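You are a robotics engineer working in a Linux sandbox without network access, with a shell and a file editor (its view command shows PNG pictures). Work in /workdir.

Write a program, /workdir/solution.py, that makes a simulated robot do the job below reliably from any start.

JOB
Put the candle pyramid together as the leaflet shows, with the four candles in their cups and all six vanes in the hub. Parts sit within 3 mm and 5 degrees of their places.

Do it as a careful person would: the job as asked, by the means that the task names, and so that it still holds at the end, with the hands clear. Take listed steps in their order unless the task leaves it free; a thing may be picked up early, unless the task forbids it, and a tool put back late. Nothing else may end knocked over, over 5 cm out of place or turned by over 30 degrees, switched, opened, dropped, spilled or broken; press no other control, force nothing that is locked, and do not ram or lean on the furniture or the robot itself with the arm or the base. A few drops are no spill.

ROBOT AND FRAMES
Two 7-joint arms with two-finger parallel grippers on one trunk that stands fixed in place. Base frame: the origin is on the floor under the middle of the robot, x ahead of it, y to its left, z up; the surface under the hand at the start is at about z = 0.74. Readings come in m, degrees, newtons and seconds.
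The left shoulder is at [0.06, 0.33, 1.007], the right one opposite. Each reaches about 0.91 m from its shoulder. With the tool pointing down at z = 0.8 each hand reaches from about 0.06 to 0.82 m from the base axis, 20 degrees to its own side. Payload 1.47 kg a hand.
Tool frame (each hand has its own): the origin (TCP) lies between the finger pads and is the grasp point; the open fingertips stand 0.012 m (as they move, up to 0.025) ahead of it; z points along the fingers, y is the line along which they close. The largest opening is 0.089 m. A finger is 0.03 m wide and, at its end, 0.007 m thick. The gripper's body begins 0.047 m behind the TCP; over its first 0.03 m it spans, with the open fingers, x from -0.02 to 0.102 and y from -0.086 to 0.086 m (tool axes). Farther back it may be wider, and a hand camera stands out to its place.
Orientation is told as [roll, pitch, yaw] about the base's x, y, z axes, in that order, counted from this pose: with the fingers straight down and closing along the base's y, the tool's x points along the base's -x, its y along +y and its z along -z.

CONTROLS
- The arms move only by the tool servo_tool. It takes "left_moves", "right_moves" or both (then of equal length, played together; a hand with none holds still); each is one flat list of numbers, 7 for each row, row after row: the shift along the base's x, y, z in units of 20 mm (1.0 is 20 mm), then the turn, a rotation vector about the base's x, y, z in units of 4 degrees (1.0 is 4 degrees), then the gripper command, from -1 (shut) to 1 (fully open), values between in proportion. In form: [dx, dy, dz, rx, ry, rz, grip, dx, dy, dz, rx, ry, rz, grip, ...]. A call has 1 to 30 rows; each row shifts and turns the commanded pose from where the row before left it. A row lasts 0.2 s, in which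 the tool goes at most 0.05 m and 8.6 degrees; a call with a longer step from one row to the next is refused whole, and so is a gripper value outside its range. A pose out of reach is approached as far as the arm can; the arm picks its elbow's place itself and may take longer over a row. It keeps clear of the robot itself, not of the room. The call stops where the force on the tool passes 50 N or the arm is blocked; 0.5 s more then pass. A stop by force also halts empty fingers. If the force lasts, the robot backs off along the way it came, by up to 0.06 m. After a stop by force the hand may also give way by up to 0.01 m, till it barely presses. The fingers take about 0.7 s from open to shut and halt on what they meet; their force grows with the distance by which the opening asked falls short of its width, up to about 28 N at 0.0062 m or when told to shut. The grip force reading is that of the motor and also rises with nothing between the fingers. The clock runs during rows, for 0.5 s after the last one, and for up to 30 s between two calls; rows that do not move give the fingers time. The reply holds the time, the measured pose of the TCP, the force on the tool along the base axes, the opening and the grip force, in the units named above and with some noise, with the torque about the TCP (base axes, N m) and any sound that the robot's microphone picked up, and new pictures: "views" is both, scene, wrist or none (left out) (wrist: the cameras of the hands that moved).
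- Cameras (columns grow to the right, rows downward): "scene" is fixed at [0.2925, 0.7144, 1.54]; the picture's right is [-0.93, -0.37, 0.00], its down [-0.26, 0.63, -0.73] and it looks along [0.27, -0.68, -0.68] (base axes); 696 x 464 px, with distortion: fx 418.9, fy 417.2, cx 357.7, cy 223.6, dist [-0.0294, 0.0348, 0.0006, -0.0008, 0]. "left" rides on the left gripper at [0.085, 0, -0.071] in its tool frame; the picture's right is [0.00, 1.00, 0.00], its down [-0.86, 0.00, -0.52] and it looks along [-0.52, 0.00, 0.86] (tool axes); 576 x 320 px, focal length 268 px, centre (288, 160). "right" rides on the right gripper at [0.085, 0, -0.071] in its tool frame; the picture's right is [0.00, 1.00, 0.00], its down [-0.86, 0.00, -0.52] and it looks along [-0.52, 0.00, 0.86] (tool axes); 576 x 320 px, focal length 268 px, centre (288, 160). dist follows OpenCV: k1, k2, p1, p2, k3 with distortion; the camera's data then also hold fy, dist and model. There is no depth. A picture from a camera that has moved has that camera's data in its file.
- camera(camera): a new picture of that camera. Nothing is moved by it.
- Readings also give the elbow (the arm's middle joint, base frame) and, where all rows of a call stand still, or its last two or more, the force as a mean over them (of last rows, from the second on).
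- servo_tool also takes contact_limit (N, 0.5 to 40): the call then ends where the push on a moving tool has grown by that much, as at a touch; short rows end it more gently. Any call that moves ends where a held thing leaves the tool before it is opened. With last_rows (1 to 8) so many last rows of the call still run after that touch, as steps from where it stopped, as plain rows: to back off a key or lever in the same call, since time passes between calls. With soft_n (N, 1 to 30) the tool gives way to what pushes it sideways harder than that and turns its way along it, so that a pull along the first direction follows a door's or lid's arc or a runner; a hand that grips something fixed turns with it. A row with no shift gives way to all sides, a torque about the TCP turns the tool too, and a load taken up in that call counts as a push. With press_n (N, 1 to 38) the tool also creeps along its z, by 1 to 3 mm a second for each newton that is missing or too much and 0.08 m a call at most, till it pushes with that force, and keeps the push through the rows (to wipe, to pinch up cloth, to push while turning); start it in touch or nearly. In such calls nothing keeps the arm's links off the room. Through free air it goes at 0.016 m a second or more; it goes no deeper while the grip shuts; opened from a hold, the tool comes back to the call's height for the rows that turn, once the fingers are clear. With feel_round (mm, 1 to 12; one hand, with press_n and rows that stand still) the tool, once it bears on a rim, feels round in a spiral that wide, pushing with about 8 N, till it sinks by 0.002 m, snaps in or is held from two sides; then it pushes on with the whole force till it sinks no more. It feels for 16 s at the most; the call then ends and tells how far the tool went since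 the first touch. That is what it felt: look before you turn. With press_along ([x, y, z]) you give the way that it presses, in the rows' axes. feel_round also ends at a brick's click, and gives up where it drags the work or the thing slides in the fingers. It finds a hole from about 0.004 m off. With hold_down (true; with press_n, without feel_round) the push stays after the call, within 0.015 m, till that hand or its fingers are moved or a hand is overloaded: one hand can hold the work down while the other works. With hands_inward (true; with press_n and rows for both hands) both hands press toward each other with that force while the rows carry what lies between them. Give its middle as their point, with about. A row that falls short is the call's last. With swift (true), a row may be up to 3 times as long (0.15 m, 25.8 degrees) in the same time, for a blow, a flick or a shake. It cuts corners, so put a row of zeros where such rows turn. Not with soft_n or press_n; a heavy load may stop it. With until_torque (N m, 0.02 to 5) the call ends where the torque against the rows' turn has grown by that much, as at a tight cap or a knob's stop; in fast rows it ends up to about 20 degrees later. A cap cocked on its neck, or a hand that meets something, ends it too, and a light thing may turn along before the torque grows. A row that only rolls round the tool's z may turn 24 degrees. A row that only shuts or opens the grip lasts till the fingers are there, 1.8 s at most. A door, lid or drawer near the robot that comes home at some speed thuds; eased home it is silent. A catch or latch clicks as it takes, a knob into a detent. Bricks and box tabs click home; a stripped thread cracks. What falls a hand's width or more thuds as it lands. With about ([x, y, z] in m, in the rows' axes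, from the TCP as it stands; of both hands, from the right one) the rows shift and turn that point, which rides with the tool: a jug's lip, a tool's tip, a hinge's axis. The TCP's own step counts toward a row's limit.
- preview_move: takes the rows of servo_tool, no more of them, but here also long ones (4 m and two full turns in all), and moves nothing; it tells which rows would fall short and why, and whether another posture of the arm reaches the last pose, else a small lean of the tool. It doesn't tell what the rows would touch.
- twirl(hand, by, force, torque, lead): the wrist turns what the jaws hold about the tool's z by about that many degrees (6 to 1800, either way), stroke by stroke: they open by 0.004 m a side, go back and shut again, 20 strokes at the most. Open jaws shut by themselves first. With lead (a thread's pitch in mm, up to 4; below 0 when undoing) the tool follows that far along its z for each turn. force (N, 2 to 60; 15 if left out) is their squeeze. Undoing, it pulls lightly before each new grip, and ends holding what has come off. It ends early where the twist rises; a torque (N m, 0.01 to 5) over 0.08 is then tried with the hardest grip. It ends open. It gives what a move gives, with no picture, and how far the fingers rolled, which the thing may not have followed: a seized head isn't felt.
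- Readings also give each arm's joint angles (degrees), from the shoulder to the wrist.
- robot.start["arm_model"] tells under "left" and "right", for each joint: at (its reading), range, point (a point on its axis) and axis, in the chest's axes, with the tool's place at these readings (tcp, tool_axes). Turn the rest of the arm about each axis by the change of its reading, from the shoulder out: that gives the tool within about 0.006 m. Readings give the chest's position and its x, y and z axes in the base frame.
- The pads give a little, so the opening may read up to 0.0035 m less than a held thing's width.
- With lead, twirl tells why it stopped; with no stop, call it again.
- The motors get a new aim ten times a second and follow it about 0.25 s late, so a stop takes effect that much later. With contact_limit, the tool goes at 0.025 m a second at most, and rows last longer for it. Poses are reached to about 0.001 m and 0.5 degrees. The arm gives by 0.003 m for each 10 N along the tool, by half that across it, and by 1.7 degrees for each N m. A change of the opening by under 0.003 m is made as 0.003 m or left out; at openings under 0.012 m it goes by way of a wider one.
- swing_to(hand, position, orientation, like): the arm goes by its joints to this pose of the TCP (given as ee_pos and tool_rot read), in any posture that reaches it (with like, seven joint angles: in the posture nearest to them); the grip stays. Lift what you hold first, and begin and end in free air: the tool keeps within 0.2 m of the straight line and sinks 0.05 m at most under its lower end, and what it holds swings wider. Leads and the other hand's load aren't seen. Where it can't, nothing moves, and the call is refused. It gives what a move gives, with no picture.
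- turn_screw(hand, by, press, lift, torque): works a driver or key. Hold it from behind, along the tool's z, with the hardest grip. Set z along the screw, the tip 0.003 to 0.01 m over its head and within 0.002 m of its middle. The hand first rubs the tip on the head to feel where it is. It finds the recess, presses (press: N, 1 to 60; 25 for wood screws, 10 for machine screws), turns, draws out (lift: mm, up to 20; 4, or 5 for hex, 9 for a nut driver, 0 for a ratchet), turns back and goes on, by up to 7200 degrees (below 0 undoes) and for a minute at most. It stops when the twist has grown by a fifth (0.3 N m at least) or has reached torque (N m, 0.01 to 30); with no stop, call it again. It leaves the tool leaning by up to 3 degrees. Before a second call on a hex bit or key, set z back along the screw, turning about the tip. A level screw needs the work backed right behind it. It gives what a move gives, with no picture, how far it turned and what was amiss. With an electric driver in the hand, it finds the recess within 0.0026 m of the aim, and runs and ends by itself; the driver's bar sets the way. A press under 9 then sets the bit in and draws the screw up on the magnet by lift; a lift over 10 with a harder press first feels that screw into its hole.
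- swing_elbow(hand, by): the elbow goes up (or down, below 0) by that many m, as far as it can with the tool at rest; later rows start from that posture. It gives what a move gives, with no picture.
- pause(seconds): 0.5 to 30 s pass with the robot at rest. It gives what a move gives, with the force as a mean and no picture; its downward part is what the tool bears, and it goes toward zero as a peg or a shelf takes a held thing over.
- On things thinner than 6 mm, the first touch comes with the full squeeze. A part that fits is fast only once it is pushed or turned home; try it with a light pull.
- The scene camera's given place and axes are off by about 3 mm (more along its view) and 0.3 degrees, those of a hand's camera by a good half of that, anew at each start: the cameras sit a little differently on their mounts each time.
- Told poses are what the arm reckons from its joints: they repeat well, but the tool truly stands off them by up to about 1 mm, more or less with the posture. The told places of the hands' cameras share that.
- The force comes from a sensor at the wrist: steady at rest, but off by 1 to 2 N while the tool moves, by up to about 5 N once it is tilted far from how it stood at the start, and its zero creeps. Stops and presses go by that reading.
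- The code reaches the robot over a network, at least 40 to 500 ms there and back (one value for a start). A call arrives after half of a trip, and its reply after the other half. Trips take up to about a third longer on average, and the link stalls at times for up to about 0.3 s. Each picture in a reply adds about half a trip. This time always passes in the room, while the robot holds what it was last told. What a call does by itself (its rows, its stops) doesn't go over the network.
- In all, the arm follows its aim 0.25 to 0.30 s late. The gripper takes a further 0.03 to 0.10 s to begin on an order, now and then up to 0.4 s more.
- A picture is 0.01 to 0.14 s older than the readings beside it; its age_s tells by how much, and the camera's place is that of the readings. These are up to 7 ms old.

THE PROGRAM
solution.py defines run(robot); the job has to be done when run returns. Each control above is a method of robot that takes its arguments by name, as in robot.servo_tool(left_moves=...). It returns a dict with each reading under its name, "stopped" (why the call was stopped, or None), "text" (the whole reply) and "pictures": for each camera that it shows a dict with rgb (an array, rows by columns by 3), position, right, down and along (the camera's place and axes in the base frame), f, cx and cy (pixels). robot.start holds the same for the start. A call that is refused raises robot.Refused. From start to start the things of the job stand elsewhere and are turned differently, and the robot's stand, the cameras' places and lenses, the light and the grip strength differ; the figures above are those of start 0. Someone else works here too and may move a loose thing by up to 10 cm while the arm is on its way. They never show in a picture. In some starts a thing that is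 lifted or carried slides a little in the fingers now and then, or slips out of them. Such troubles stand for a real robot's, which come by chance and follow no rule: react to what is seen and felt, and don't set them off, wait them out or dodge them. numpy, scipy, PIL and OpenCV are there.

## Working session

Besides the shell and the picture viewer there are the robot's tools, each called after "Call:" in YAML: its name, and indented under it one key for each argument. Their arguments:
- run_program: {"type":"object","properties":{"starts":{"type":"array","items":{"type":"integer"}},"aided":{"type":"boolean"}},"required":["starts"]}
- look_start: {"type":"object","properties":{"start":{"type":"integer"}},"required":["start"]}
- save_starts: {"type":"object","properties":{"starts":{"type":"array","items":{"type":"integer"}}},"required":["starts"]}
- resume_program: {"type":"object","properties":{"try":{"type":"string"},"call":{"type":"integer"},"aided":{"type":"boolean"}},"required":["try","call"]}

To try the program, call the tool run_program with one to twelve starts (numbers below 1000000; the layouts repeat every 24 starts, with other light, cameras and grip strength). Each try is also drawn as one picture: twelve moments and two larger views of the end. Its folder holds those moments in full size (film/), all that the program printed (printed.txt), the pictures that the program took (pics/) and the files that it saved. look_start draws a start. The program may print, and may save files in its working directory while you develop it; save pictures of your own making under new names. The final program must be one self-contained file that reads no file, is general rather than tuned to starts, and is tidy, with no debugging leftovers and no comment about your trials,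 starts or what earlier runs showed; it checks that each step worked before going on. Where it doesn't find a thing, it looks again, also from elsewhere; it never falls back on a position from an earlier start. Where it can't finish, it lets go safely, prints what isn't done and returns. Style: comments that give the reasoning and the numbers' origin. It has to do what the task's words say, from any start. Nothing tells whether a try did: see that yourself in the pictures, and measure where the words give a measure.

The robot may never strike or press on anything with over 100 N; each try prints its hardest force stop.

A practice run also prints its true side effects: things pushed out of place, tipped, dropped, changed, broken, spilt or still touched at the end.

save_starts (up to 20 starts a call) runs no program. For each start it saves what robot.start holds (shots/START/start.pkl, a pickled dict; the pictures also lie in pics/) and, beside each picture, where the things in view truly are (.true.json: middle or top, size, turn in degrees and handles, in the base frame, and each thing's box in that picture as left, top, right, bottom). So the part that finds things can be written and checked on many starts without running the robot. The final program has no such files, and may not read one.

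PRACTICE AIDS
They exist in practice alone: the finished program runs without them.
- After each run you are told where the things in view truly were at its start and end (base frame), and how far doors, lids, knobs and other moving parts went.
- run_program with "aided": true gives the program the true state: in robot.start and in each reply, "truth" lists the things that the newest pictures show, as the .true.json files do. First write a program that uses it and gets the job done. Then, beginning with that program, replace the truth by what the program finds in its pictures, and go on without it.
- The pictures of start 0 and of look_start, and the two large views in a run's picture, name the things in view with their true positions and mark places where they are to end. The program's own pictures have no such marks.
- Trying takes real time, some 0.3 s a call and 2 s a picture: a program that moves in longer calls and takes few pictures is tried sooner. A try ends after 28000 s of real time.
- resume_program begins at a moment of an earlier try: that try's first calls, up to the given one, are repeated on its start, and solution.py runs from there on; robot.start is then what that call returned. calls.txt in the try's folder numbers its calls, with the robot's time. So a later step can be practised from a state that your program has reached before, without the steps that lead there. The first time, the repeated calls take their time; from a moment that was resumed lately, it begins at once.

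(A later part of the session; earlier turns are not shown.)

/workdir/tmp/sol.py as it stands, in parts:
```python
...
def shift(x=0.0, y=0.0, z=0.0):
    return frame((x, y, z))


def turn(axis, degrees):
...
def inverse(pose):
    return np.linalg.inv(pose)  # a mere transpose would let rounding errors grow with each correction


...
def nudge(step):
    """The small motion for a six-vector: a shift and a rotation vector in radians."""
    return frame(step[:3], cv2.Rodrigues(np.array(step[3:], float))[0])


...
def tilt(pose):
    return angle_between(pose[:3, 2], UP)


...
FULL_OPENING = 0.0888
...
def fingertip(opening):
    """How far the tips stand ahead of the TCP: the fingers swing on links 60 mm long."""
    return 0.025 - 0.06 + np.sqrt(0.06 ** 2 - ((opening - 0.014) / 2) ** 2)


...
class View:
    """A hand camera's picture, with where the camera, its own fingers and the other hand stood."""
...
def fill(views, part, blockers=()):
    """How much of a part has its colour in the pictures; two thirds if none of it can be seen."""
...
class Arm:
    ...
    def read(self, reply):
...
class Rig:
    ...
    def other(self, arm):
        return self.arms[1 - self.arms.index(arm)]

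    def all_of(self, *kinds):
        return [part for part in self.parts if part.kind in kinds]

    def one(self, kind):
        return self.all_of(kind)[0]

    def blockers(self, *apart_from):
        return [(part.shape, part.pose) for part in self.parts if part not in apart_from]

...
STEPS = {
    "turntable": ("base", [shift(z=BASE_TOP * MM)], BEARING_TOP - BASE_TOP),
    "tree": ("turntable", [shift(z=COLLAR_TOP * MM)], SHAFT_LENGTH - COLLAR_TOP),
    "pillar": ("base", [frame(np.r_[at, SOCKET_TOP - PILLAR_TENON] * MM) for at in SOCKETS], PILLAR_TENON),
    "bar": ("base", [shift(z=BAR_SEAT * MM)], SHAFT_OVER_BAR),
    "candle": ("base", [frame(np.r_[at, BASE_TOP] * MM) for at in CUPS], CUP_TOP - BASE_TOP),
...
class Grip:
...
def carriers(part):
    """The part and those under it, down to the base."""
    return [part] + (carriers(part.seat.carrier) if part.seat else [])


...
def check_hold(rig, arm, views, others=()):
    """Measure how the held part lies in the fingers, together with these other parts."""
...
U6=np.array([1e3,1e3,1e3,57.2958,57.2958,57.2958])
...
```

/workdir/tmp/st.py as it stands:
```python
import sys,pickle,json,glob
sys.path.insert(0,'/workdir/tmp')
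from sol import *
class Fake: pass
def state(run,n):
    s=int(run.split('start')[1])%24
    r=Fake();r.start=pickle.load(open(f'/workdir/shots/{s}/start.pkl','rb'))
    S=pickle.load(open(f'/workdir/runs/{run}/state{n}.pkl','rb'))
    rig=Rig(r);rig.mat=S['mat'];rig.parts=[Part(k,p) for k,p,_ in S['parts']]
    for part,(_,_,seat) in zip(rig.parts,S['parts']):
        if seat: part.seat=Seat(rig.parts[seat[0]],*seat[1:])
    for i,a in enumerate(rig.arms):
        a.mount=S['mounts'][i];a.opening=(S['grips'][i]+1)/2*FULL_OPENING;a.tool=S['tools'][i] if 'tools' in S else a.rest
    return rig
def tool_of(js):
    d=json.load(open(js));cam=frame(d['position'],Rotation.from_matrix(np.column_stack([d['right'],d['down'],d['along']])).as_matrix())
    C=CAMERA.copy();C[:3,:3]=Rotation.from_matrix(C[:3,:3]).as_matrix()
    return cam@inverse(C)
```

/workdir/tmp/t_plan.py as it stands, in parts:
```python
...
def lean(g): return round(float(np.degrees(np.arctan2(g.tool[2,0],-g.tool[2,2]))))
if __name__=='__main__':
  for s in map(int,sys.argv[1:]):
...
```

```bash
cd /workdir && sed -n '636,660p' runs/020_start13/log.txt | grep -v "  base  " | cut -c1-165; cat tmp/m.py; python3 tmp/m.py 1 1.1 runs/020_start13/fit059.jpg runs/020_start13/fit079.jpg runs/020_start13/fit081.jpg runs/020_start13/fit087.jpg
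```

```text
         rows left 1 err [1.0, -0.6, -0.2, 0.1, 0.2, 0.0] F [-0.8 -1.2 -0.2] w 36.0   t 689.4
take candle left price 5.4 grip [12.1, 20.9, 63.5, 61.8, -107.1, 35.7] w 14  
    fit 77 views [125] offs []
       candle    sup 0.97 n  84 fill 0.93 d [-0.2, -2.3, 0.0, 0.0, -0.1, 0.0] T [0.1, -3.5, 2.8] tilt 0.1/0.0
         rows left 6 err [0.2, 0.6, 0.1, 0.0, -0.1, 0.1] F [-0.5 -0.8 -0.5] w 36.0   t 692.8
         rows left 12 err [0.2, 0.0, -0.4, 0.0, -0.1, 0.0] F [-0.7 -0.6  0.2] w 36.0   t 695.7
         rows left 3 err [-0.1, 0.0, 0.0, 0.0, 0.0, 0.0] F [-0.8 -0.7 -0.1] w 14.0   t 697.3
         rows left 9 err [-0.3, -0.5, 0.4, 0.0, 0.0, 0.0] F [-0.7 -1.   0.3] w 14.0   t 699.7
   weight candle -0.40 True
         rows left 30 err [0.1, -0.1, 0.4, 0.1, -0.1, 0.0] F [-0.6 -1.   0.2] w 14.0   t 709.1
         rows left 2 err [-0.3, 0.1, -0.6, 0.1, -0.1, -0.1] F [-0.3 -0.7  0.2] w 14.0   t 710.1
         rows right 18 err [-0.2, 0.0, -1.0, 0.1, -0.2, 0.1] F [-2.3  0.  -1. ] w 88.8   t 714.5
    fit 78 views [126, 127] offs [[-0.0, 0.0, -0.3]]
       candle    sup 0.88 n 221 fill 0.80 d [-1.1, -0.5, -2.0, 0.7, -4.6, 0.5] T [0.4, 0.6, 1.8] tilt 4.8/0.0
         rows left 7 err [-0.3, 0.5, 0.2, 0.0, 0.5, -0.1] F [-0.6 -1.3  0.2] w 14.0   t 716.8
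    fit 79 views [128, 129] offs [[0.5, -0.2, -0.3]]
       candle    sup 0.87 n 249 fill 0.76 d [0.2, 0.3, 1.3, 0.0, -4.9, 0.5] T [-0.2, 1.7, 0.8] tilt 4.4/5.0
         rows left 4 err [-0.2, 0.1, -0.1, -0.2, -0.2, 0.0] F [-0.5 -1.2  0. ] w 14.0   t 718.7
    fit 80 views [130, 131] offs [[0.5, -0.6, -0.1]]
       candle    sup 0.83 n 228 fill 0.73 d [0.9, 0.0, 0.5, 0.1, -4.1, 0.3] T [0.3, 2.6, 0.7] tilt 4.2/9.0
         rows left 4 err [0.7, -0.6, -0.3, -0.1, 0.1, 0.3] F [-0.5 -1.9  0.3] w 14.0   t 720.5
    fit 81 views [132, 133] offs [[0.5, -0.6, 0.1]]
import sys,cv2,numpy as np
# m.py cols scale files...
cols,sc=int(sys.argv[1]),float(sys.argv[2]);ims=[cv2.imread(f) for f in sys.argv[3:]]
h=max(i.shape[0] for i in ims);w=max(i.shape[1] for i in ims)
ims=[cv2.copyMakeBorder(i,0,h-i.shape[0],0,w-i.shape[1],0) for i in ims]
while len(ims)%cols: ims.append(ims[0]*0)
im=np.vstack([np.hstack(ims[i:i+cols]) for i in range(0,len(ims),cols)])
cv2.imwrite('/workdir/tmp/v.png',cv2.resize(im,None,fx=sc,fy=sc,interpolation=cv2.INTER_CUBIC if sc>1 else cv2.INTER_AREA))
```

View /workdir/tmp/v.png

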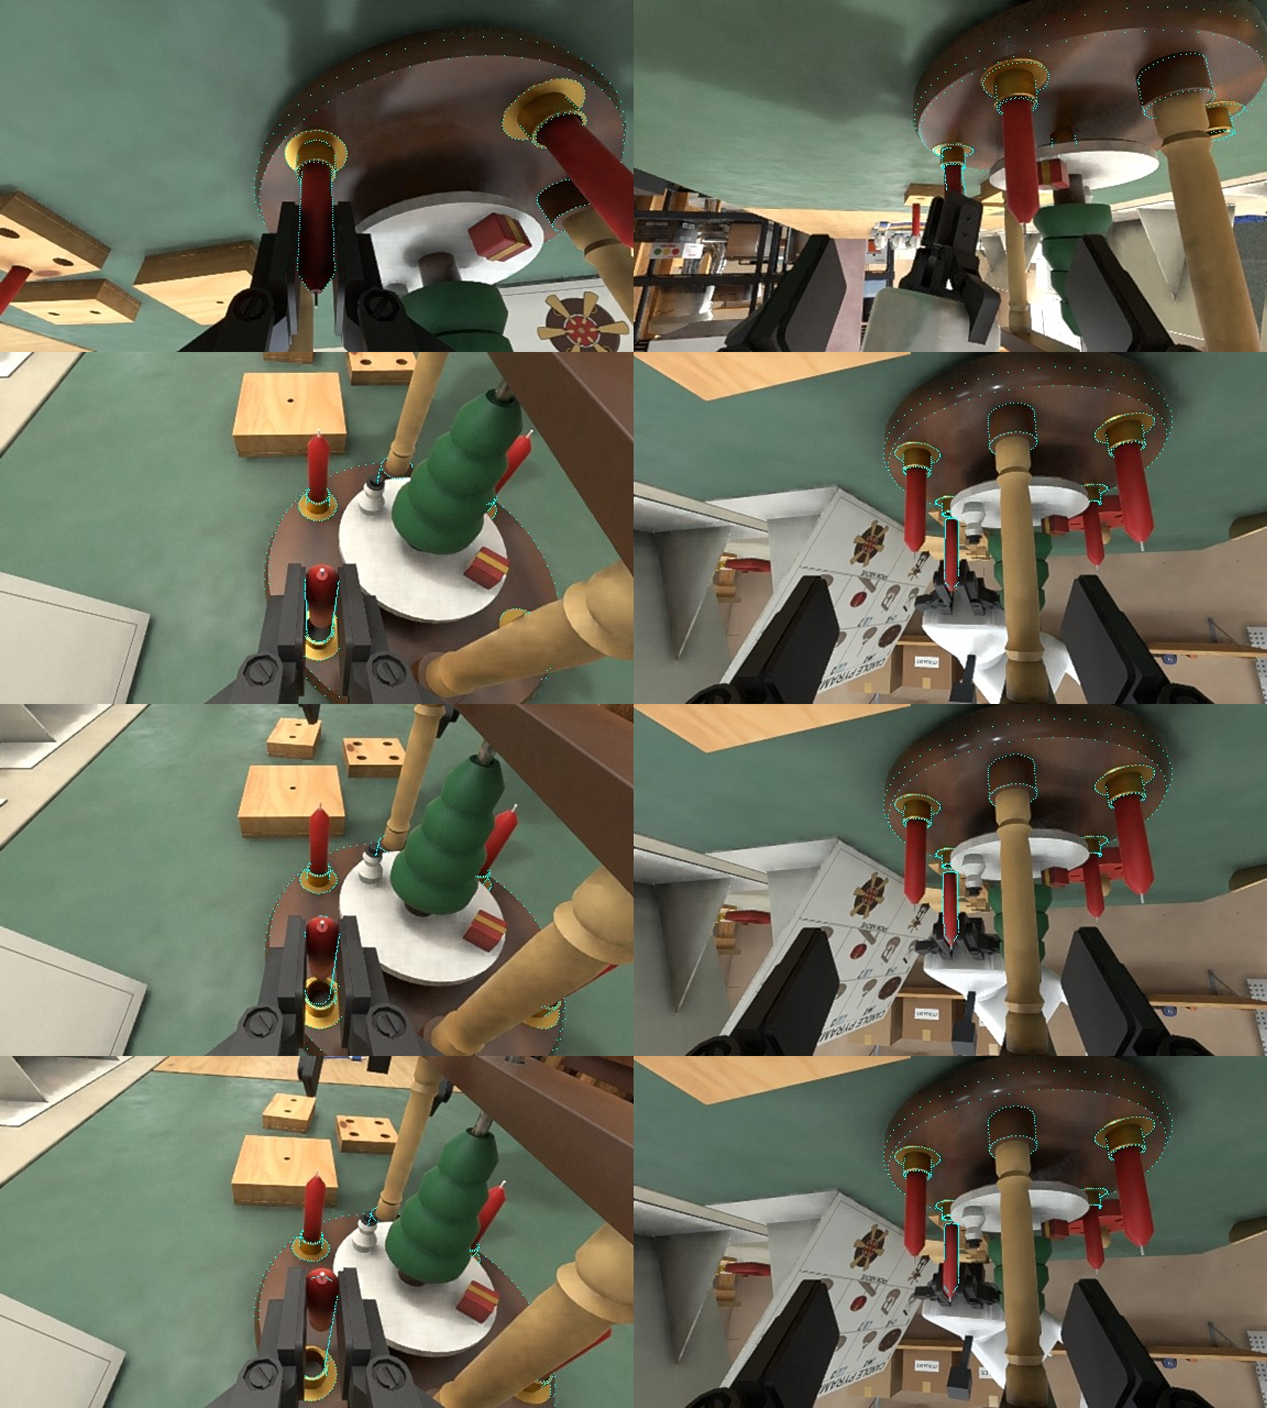

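```bash
cd /workdir && cat > tmp/cands.py <<'EOF'
import sys,re
# per take of a kind: estimated/true tilt in the held fits
kind=sys.argv[1]
for d in sys.argv[2:]:
    L=open(d+'/log.txt').read().splitlines();cur=None
    for i,l in enumerate(L):
        if l.startswith('take'):
            if cur: print(cur)
            w=l.split();cur=None
            if w[1]==kind:
                g=eval(l[l.index('['):l.index(']')+1])
                from scipy.spatial.transform import Rotation as R
                M=R.from_rotvec(g[3:],degrees=True).as_matrix()
                import numpy as np
                cur='%s:%d %s p%s lean%d '%(d[-7:],i+1,w[2][0],w[4],round(np.degrees(np.arctan2(M[2,0],-M[2,2]))))
        elif cur and l.startswith('    fit') and l.count(',')>=1 and len(eval(l[l.index('['):l.index(']')+1]))==2:
            m=re.search(r'^\s+%s\s+sup (\S+).*tilt (\S+)/(\S+)'%kind,L[i+1])
            if m: cur+='%s[%s %d/%d] '%(l.split()[1],m[1][1:],round(float(m[2])),float(m[3]))
        elif cur and 'lowered' in l: cur+='v '
        elif cur and 'TROUBLE' in l: cur+='T! '
    if cur: print(cur)
EOF
python3 tmp/cands.py candle runs/020_* runs/019_* | awk 'length>125' | cut -c1-900
```

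```text
start12:615 l p0.4 lean-15 70[.74 1/1] 71[.71 1/0] v 72[.53 1/0] 73[.56 10/0] 74[.65 8/10] 75[.69 2/2] 76[.65 0/0] v 77[.59 6/0] 78[.62 5/6] 79[.67 1/1] v 80[.70 2/1] 81[.79 1/1] 82[.67 1/1] v 83[.65 4/1] 84[.86 1/0] 
start13:502 r p0.3 lean-15 56[.72 2/0] 57[.81 2/1] 58[.82 0/0] v 59[.69 8/1] 60[.73 7/8] 61[.77 2/2] 62[.82 0/0] v 63[.70 9/1] 64[.72 7/9] 65[.76 1/2] 66[.81 0/1] v 67[.67 7/1] 68[.73 8/8] 69[.78 1/1] v 70[.78 0/1] 71[.87 0/0] 
start13:637 l p5.4 lean60 78[.88 5/0] 79[.87 4/5] 80[.83 4/9] 81[.71 1/14] v 82[.77 2/14] 83[.75 1/16] 84[.72 3/16] 85[.74 4/20] v 86[.65 2/20] 87[.73 3/19] 88[.67 1/22] v 89[.77 2/22] T! 
start17:484 l p3.5 lean60 39[.68 6/0] 40[.67 3/6] 41[.68 1/9] 42[.76 2/10] v 43[.70 4/10] 44[.68 3/14] 45[.64 4/17] 46[.59 3/21] v 47[.53 7/21] 48[.69 23/21] 49[.72 2/2] 50[.84 4/1] 51[.74 5/3] v 52[.73 7/3] 53[.64 4/10] 54[.61 3/14] 55[.67 4/17] 56[.60 4/21] v 57[.48 6/21] 58[.57 6/21] 59[.64 4/15] 60[.67 4/18] 61[.54 3/23] 62[.73 29/23] v 63[.63 29/23] 64[.67 2/6] 65[.61 3/4] 66[.63 4/3] v 67[.75 3/3] T! T! 
start17:706 l p3.3 lean60 85[.80 3/0] 86[.73 4/3] 87[.69 4/7] 88[.70 2/11] v 89[.69 1/11] 90[.63 3/12] 91[.59 4/15] 92[.62 4/19] v 93[.49 1/19] 94[.78 35/19] 95[.72 1/16] v 96[.66 3/16] 97[.58 2/19] 98[.53 1/22] 99[.68 23/22] 100[.67 1/1] 101[.60 3/1] v 102[.65 2/0] 103[.77 0/0] 
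start17:819 r p4.4 lean60 105[.71 3/0] 106[.70 1/4] 107[.65 1/4] v 108[.60 1/4] 109[.63 1/5] 110[.55 3/6] 111[.50 4/10] 112[.87 14/10] v 113[.85 12/10] 114[.71 2/2] 115[.72 2/1] 116[.76 0/1] v 117[.77 2/1] T! T! 
_start9:511 l p4.5 lean60 46[.81 1/1] 47[.69 2/0] 48[.55 4/3] 49[.70 2/3] 50[.63 2/1] v 51[.85 1/1] 52[.76 3/1] 53[.58 2/3] 54[.45 4/5] T! T! 
_start9:690 r p10.7 lean94 85[.82 120/120] 86[.78 4/2] 87[.79 1/5] 88[.76 2/6] 89[.69 4/9] v 90[.70 7/9] 91[.72 3/15] 92[.73 4/18] 93[.71 1/22] v 94[.55 2/22] 95[.80 22/22] 96[.80 5/0] 97[.81 2/5] 98[.74 3/7] v 99[.66 6/7] 100[.71 1/13] 101[.72 5/14] 102[.71 4/18] 103[.69 2/22] v 104[.60 0/22] 105[.58 3/22] 106[.62 1/24] 107[.67 1/23] v 108[.68 2/23] 109[.68 4/22] 110[.71 1/25] 111[.65 0/24] v 112[.63 4/24] T! T! 
```

```bash
cd /workdir && sed -n '740,773p' runs/020_start13/log.txt | grep -v "rows\|fit \| sup " | cut -c1-165; sed -n '769,772p' runs/020_start13/log.txt | cut -c1-165; ls runs/020_start13/pics | tail -3; python3 tmp/m.py 2 1.1 runs/020_start13/fit091.jpg $(ls runs/020_start13/fit1*.jpg | head -1); head -c 1500 runs/020_start13/pics/150_left.json; ls runs/020_start13/fit1*; head -5 runs/020_start13/calls.txt | cut -c1-200
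```

```text
   GONE candle [0.71  0.043 0.801]
      try candle 0 0.46 0.39 0.51 [0.667 0.052 0.784] 4 0
      try candle 1 0.43 0.40 0.55 [0.664 0.051 0.778] 53 0
   found candle 0.95 [0.666 0.048 0.777]
take candle left price 13.7 grip [18.2, -1.1, 71.0, 141.4, -50.0, -43.6] w 21  stop
TROUBLE the candle isn't where it was seen
CHECKPOINT 13 seated 8 t 821.5 cpu 84
take candle left price 13.7 grip [18.2, -1.1, 71.0, 141.4, -50.0, -43.6] w 21  stop
    fit 105 views [166] offs []
       candle    sup 0.23 n  78 fill 0.38 d [-0.8, 0.2, -0.1, 0.0, 0.0, 0.0] T [-1.0, 11.7, 6.1] tilt 0.2/90.0
TROUBLE the candle isn't where it was seen
749_left.png
752_left.json
752_left.png
runs/020_start13/fit105.jpg
runs/020_start13/fit145.jpg
1 1.4 s servo_tool
2 2.8 s servo_tool
3 6.3 s swing_to
4 9.8 s swing_to
5 9.9 s preview_movehead: cannot open 'runs/020_start13/pics/150_left.json' for reading: No such file or directory
```

View /workdir/tmp/v.png

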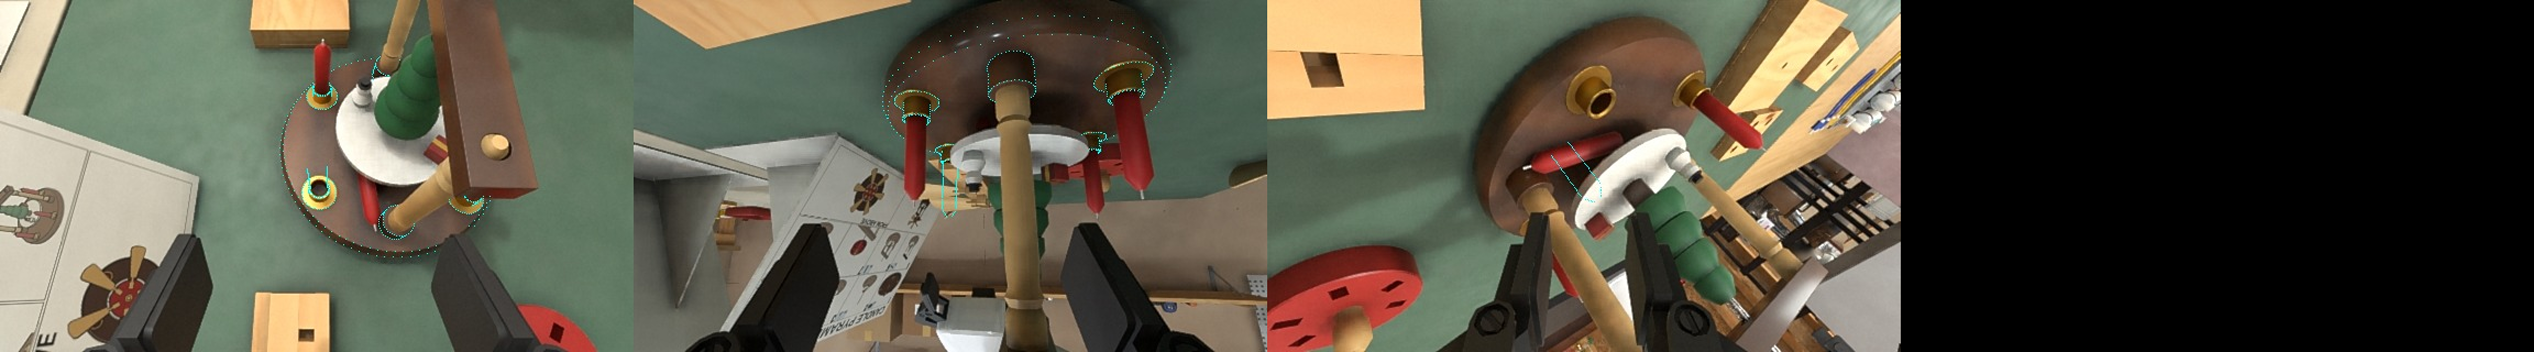

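```bash
cd /workdir && cat > tmp/t_hold.py <<'EOF'
import sys,re,glob,os
sys.path.insert(0,'/workdir/tmp')
import sol
from st import *
sol.dbg=lambda *a:None; sol.fitted=lambda *a:None
def cases(kind,run):
    d='/workdir/runs/'+run;L=open(d+'/log.txt').read().splitlines()
    pics=sorted((f for f in glob.glob(d+'/pics/*.json') if not os.path.basename(f).startswith('000') and 'true' not in f),key=lambda f:int(os.path.basename(f).split('_')[0]))
    cur=None;cp=0
    for i,l in enumerate(L):
        if l.startswith('CHECKPOINT'):
            cp=int(l.split()[1])
            if cur and cur['fits']: yield cur
            cur=None
        if l.startswith('take') and l.split()[1]==kind and 'second' not in l and 'stop' not in l:
            g=np.array(eval(l[l.index('['):l.index(']')+1]))/U6
            cur=dict(line=i+1,cp=cp,arm=l.split()[2],grip=nudge(g),fits=[],w=float(l.split()[13])/1000)
        elif cur and l.startswith('    fit'):
            vs=eval(l[l.index('['):l.index(']')+1])
            m=re.search(r'^\s+%s\s+sup (\S+).*tilt (\S+)/(\S+)'%kind,L[i+1])
            if m and len(vs)==2 and 'SEATED' not in ''.join(L[i+2:i+5]): cur['fits'].append((l.split()[1],[pics[v-1] for v in vs],float(m[2]),float(m[3])))
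def load(rig,files,w):
    arms=[next(a for a in rig.arms if a.name in os.path.basename(f)) for f in files]
    for a,f,o in zip(arms,files,(w,FULL_OPENING)):
        a.tool,a.opening=tool_of(f),o
        if a.held: a.held.pose=a.tool@a.hold
    views=[]
    for a,f in zip(arms,files):
        p=json.load(open(f));p['rgb']=cv2.imread(f[:-4]+'png')[...,::-1]
        views.append(View(p,a.mount,a.tool,a.opening,rig.other(a).outline))
    return views
def replay(kind,run,c,swing=0,slide=0):
    rig=state(run,c['cp']);arm=next(a for a in rig.arms if a.name==c['arm'])
    part=next(p for p in rig.all_of(kind) if not p.seat)
    arm.held,arm.grip=part,Grip(c['grip'],c['w'],.03,.03,0)
    P=shift(z=fingertip(c['w'])-0.012)
    arm.hold=P@shift(z=slide)@turn('y',swing)@inverse(P)@inverse(c['grip'])
    out=[]
    for n,files,est,true in c['fits']:
        views=load(rig,files,c['w'])
        try: s=check_hold(rig,arm,views,carriers(rig.one(STEPS[kind][0])))[part]
        except Trouble: s=0
        out.append((n,s,tilt(part.pose),true,est,fill(views,part,rig.blockers(part))))
    return out
if __name__=='__main__':
    kind=sys.argv[1];swing=float(sys.argv[2])
    for run in sys.argv[3:]:
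        for c in cases(kind,run):
            out=replay(kind,run,c,swing);e=np.array([o[2]-o[3] for o in out]);old=np.array([o[4]-o[3] for o in out])
            print(run[-7:],c['line'],'lean',round(np.degrees(np.arctan2(c['grip'][2,0],-c['grip'][2,2]))),'max err %.1f (was %.1f) sup %.2f-%.2f'%(abs(e).max(),abs(old).max(),min(o[1] for o in out),max(o[1] for o in out)),' '.join('%s[%.2f %.0f/%.0f]'%o[:4] for o in out[:9]) if abs(e).max()>2.5 else '',flush=True)
EOF
python3 tmp/t_hold.py candle 0 020_start13 020_start17 020_start9 020_start12
```

```text
start13 467 lean -15 max err 0.4 (was 0.5) sup 0.82-0.85 
start13 502 lean -15 max err 6.0 (was 7.9) sup 0.67-0.82 56[0.71 1/0] 57[0.80 2/1] 58[0.79 1/0] 59[0.78 7/1] 60[0.67 7/8] 61[0.79 1/2] 62[0.81 1/0] 63[0.69 7/1] 64[0.70 8/9]
start13 602 lean -45 max err 0.4 (was 0.2) sup 0.82-0.86 
start13 637 lean 60 max err 5.4 (was 21.3) sup 0.75-0.91 78[0.91 5/0] 79[0.91 1/5] 80[0.90 5/9] 81[0.84 10/14] 82[0.86 10/14] 83[0.87 12/16] 84[0.87 13/16] 85[0.80 16/20] 86[0.79 17/20]
start17 414 lean -15 max err 0.7 (was 1.1) sup 0.64-0.74 
start17 448 lean -15 max err 0.8 (was 0.9) sup 0.72-0.81 
start17 484 lean 60 max err 18.0 (was 20.1) sup 0.45-0.86 39[0.65 7/0] 40[0.68 4/6] 41[0.70 2/9] 42[0.76 2/10] 43[0.74 4/10] 44[0.69 3/14] 45[0.64 3/17] 46[0.65 3/21] 47[0.60 7/21]
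start17 706 lean 60 max err 18.8 (was 20.7) sup 0.56-0.86 85[0.70 7/0] 86[0.75 4/3] 87[0.73 3/7] 88[0.73 2/11] 89[0.71 1/11] 90[0.64 1/12] 91[0.65 1/15] 92[0.67 0/19] 93[0.64 21/19]
start17 819 lean 60 max err 14.1 (was 6.3) sup 0.57-0.72 105[0.72 4/0] 106[0.71 1/4] 107[0.65 3/4] 108[0.63 3/4] 109[0.68 3/5] 110[0.63 3/6] 111[0.58 3/10] 112[0.57 3/10] 113[0.62 4/10]
start17 985 lean 60 max err 4.7 (was 1.5) sup 0.00-0.79 142[0.75 1/1] 143[0.79 4/2] 144[0.71 0/0] 145[0.63 1/1] 146[0.00 6/1]
_start9 407 lean -15 max err 2.1 (was 2.3) sup 0.76-0.84 
_start9 440 lean -15 max err 0.7 (was 0.8) sup 0.75-0.79 
_start9 474 lean -45 max err 0.3 (was 0.3) sup 0.72-0.85 
_start9 511 lean 60 max err 4.1 (was 2.3) sup 0.55-0.84 46[0.80 1/1] 47[0.74 2/0] 48[0.59 2/3] 49[0.73 1/3] 50[0.55 5/1] 51[0.84 1/1] 52[0.74 3/1] 53[0.59 3/3] 54[0.60 5/5]
start12 508 lean -15 max err 1.0 (was 1.0) sup 0.79-0.83 
start12 547 lean -15 max err 0.6 (was 0.6) sup 0.73-0.87 
start12 580 lean -15 max err 1.0 (was 0.5) sup 0.72-0.80 
start12 615 lean -15 max err 1.3 (was 9.8) sup 0.61-0.81 
```

```bash
cd /workdir && cat > tmp/x.py <<'EOF'
import sys,glob,os,cv2,numpy as np
sys.path.insert(0,'/workdir/tmp')
from t_hold import *
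rows=[]
for run,line,k in (('020_start13',502,3),('020_start13',637,1),('020_start17',484,1),('020_start9',511,2)):
    c=next(c for c in cases('candle',run) if c['line']==line)
    row=[]
    for f in c['fits'][k][1]:
        im=cv2.imread(f[:-4]+'png');g=np.log(im.astype(float)+6);r=g[...,2]-g[...,1]
        crop=lambda a:a[60:300,188:388]
        row+=[crop(im),crop(cv2.applyColorMap(np.clip(r/2*255,0,255).astype(np.uint8),cv2.COLORMAP_JET))]
    rows.append(np.hstack(row))
cv2.imwrite('tmp/v.png',cv2.resize(np.vstack(rows),None,fx=1.5,fy=1.5,interpolation=cv2.INTER_CUBIC))
EOF
python3 tmp/x.py
```

```text
(no output)
```

View /workdir/tmp/v.png

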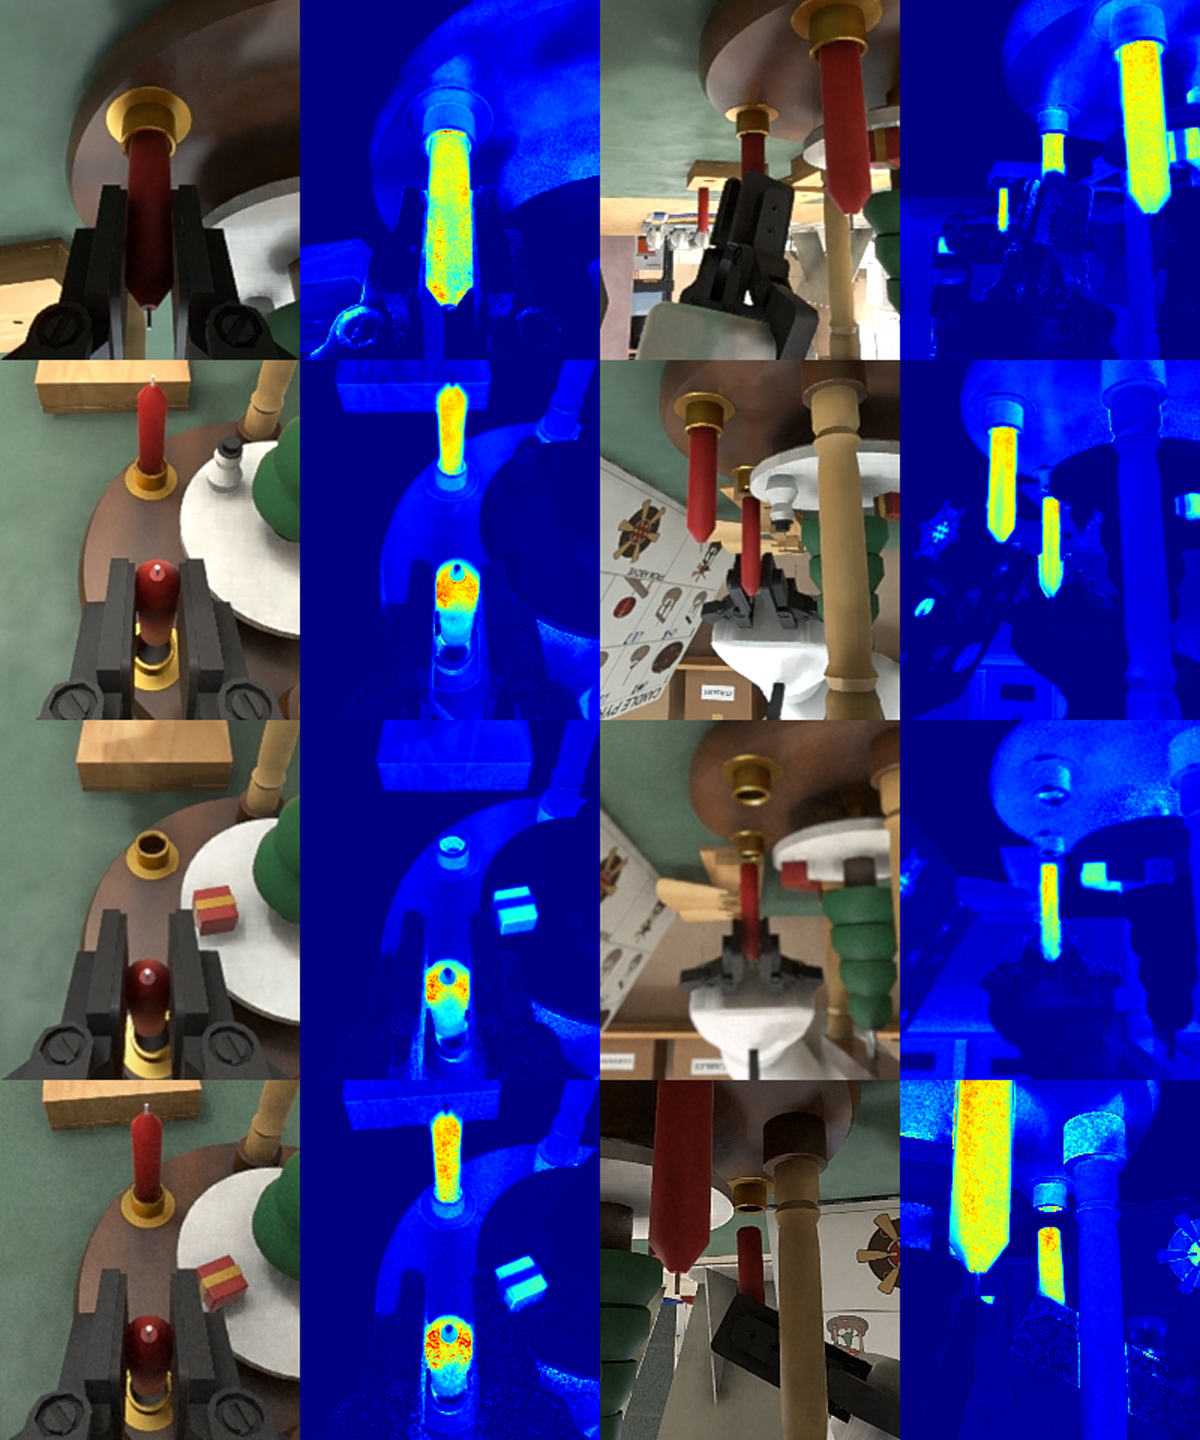

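```bash
cd /workdir && wc -l src/*.py dev/hooks.py build.py && ls runs | tail -20 && nproc
```

```text
   238 src/a_geometry.py
   205 src/b_parts.py
   164 src/c_vision.py
   277 src/d_search.py
   368 src/e_motion.py
   349 src/f_plan.py
   254 src/g_look.py
   389 src/h_work.py
    42 dev/hooks.py
    27 build.py
  2313 total
011_start21
011_start22
011_start23
012_start11
013_start11
014_start11
015_start11
016_start11
017_start11
017_start23
018_start23
019_start1
019_start20
019_start23
020_start12
020_start13
020_start17
020_start2
020_start6
020_start9
2
```

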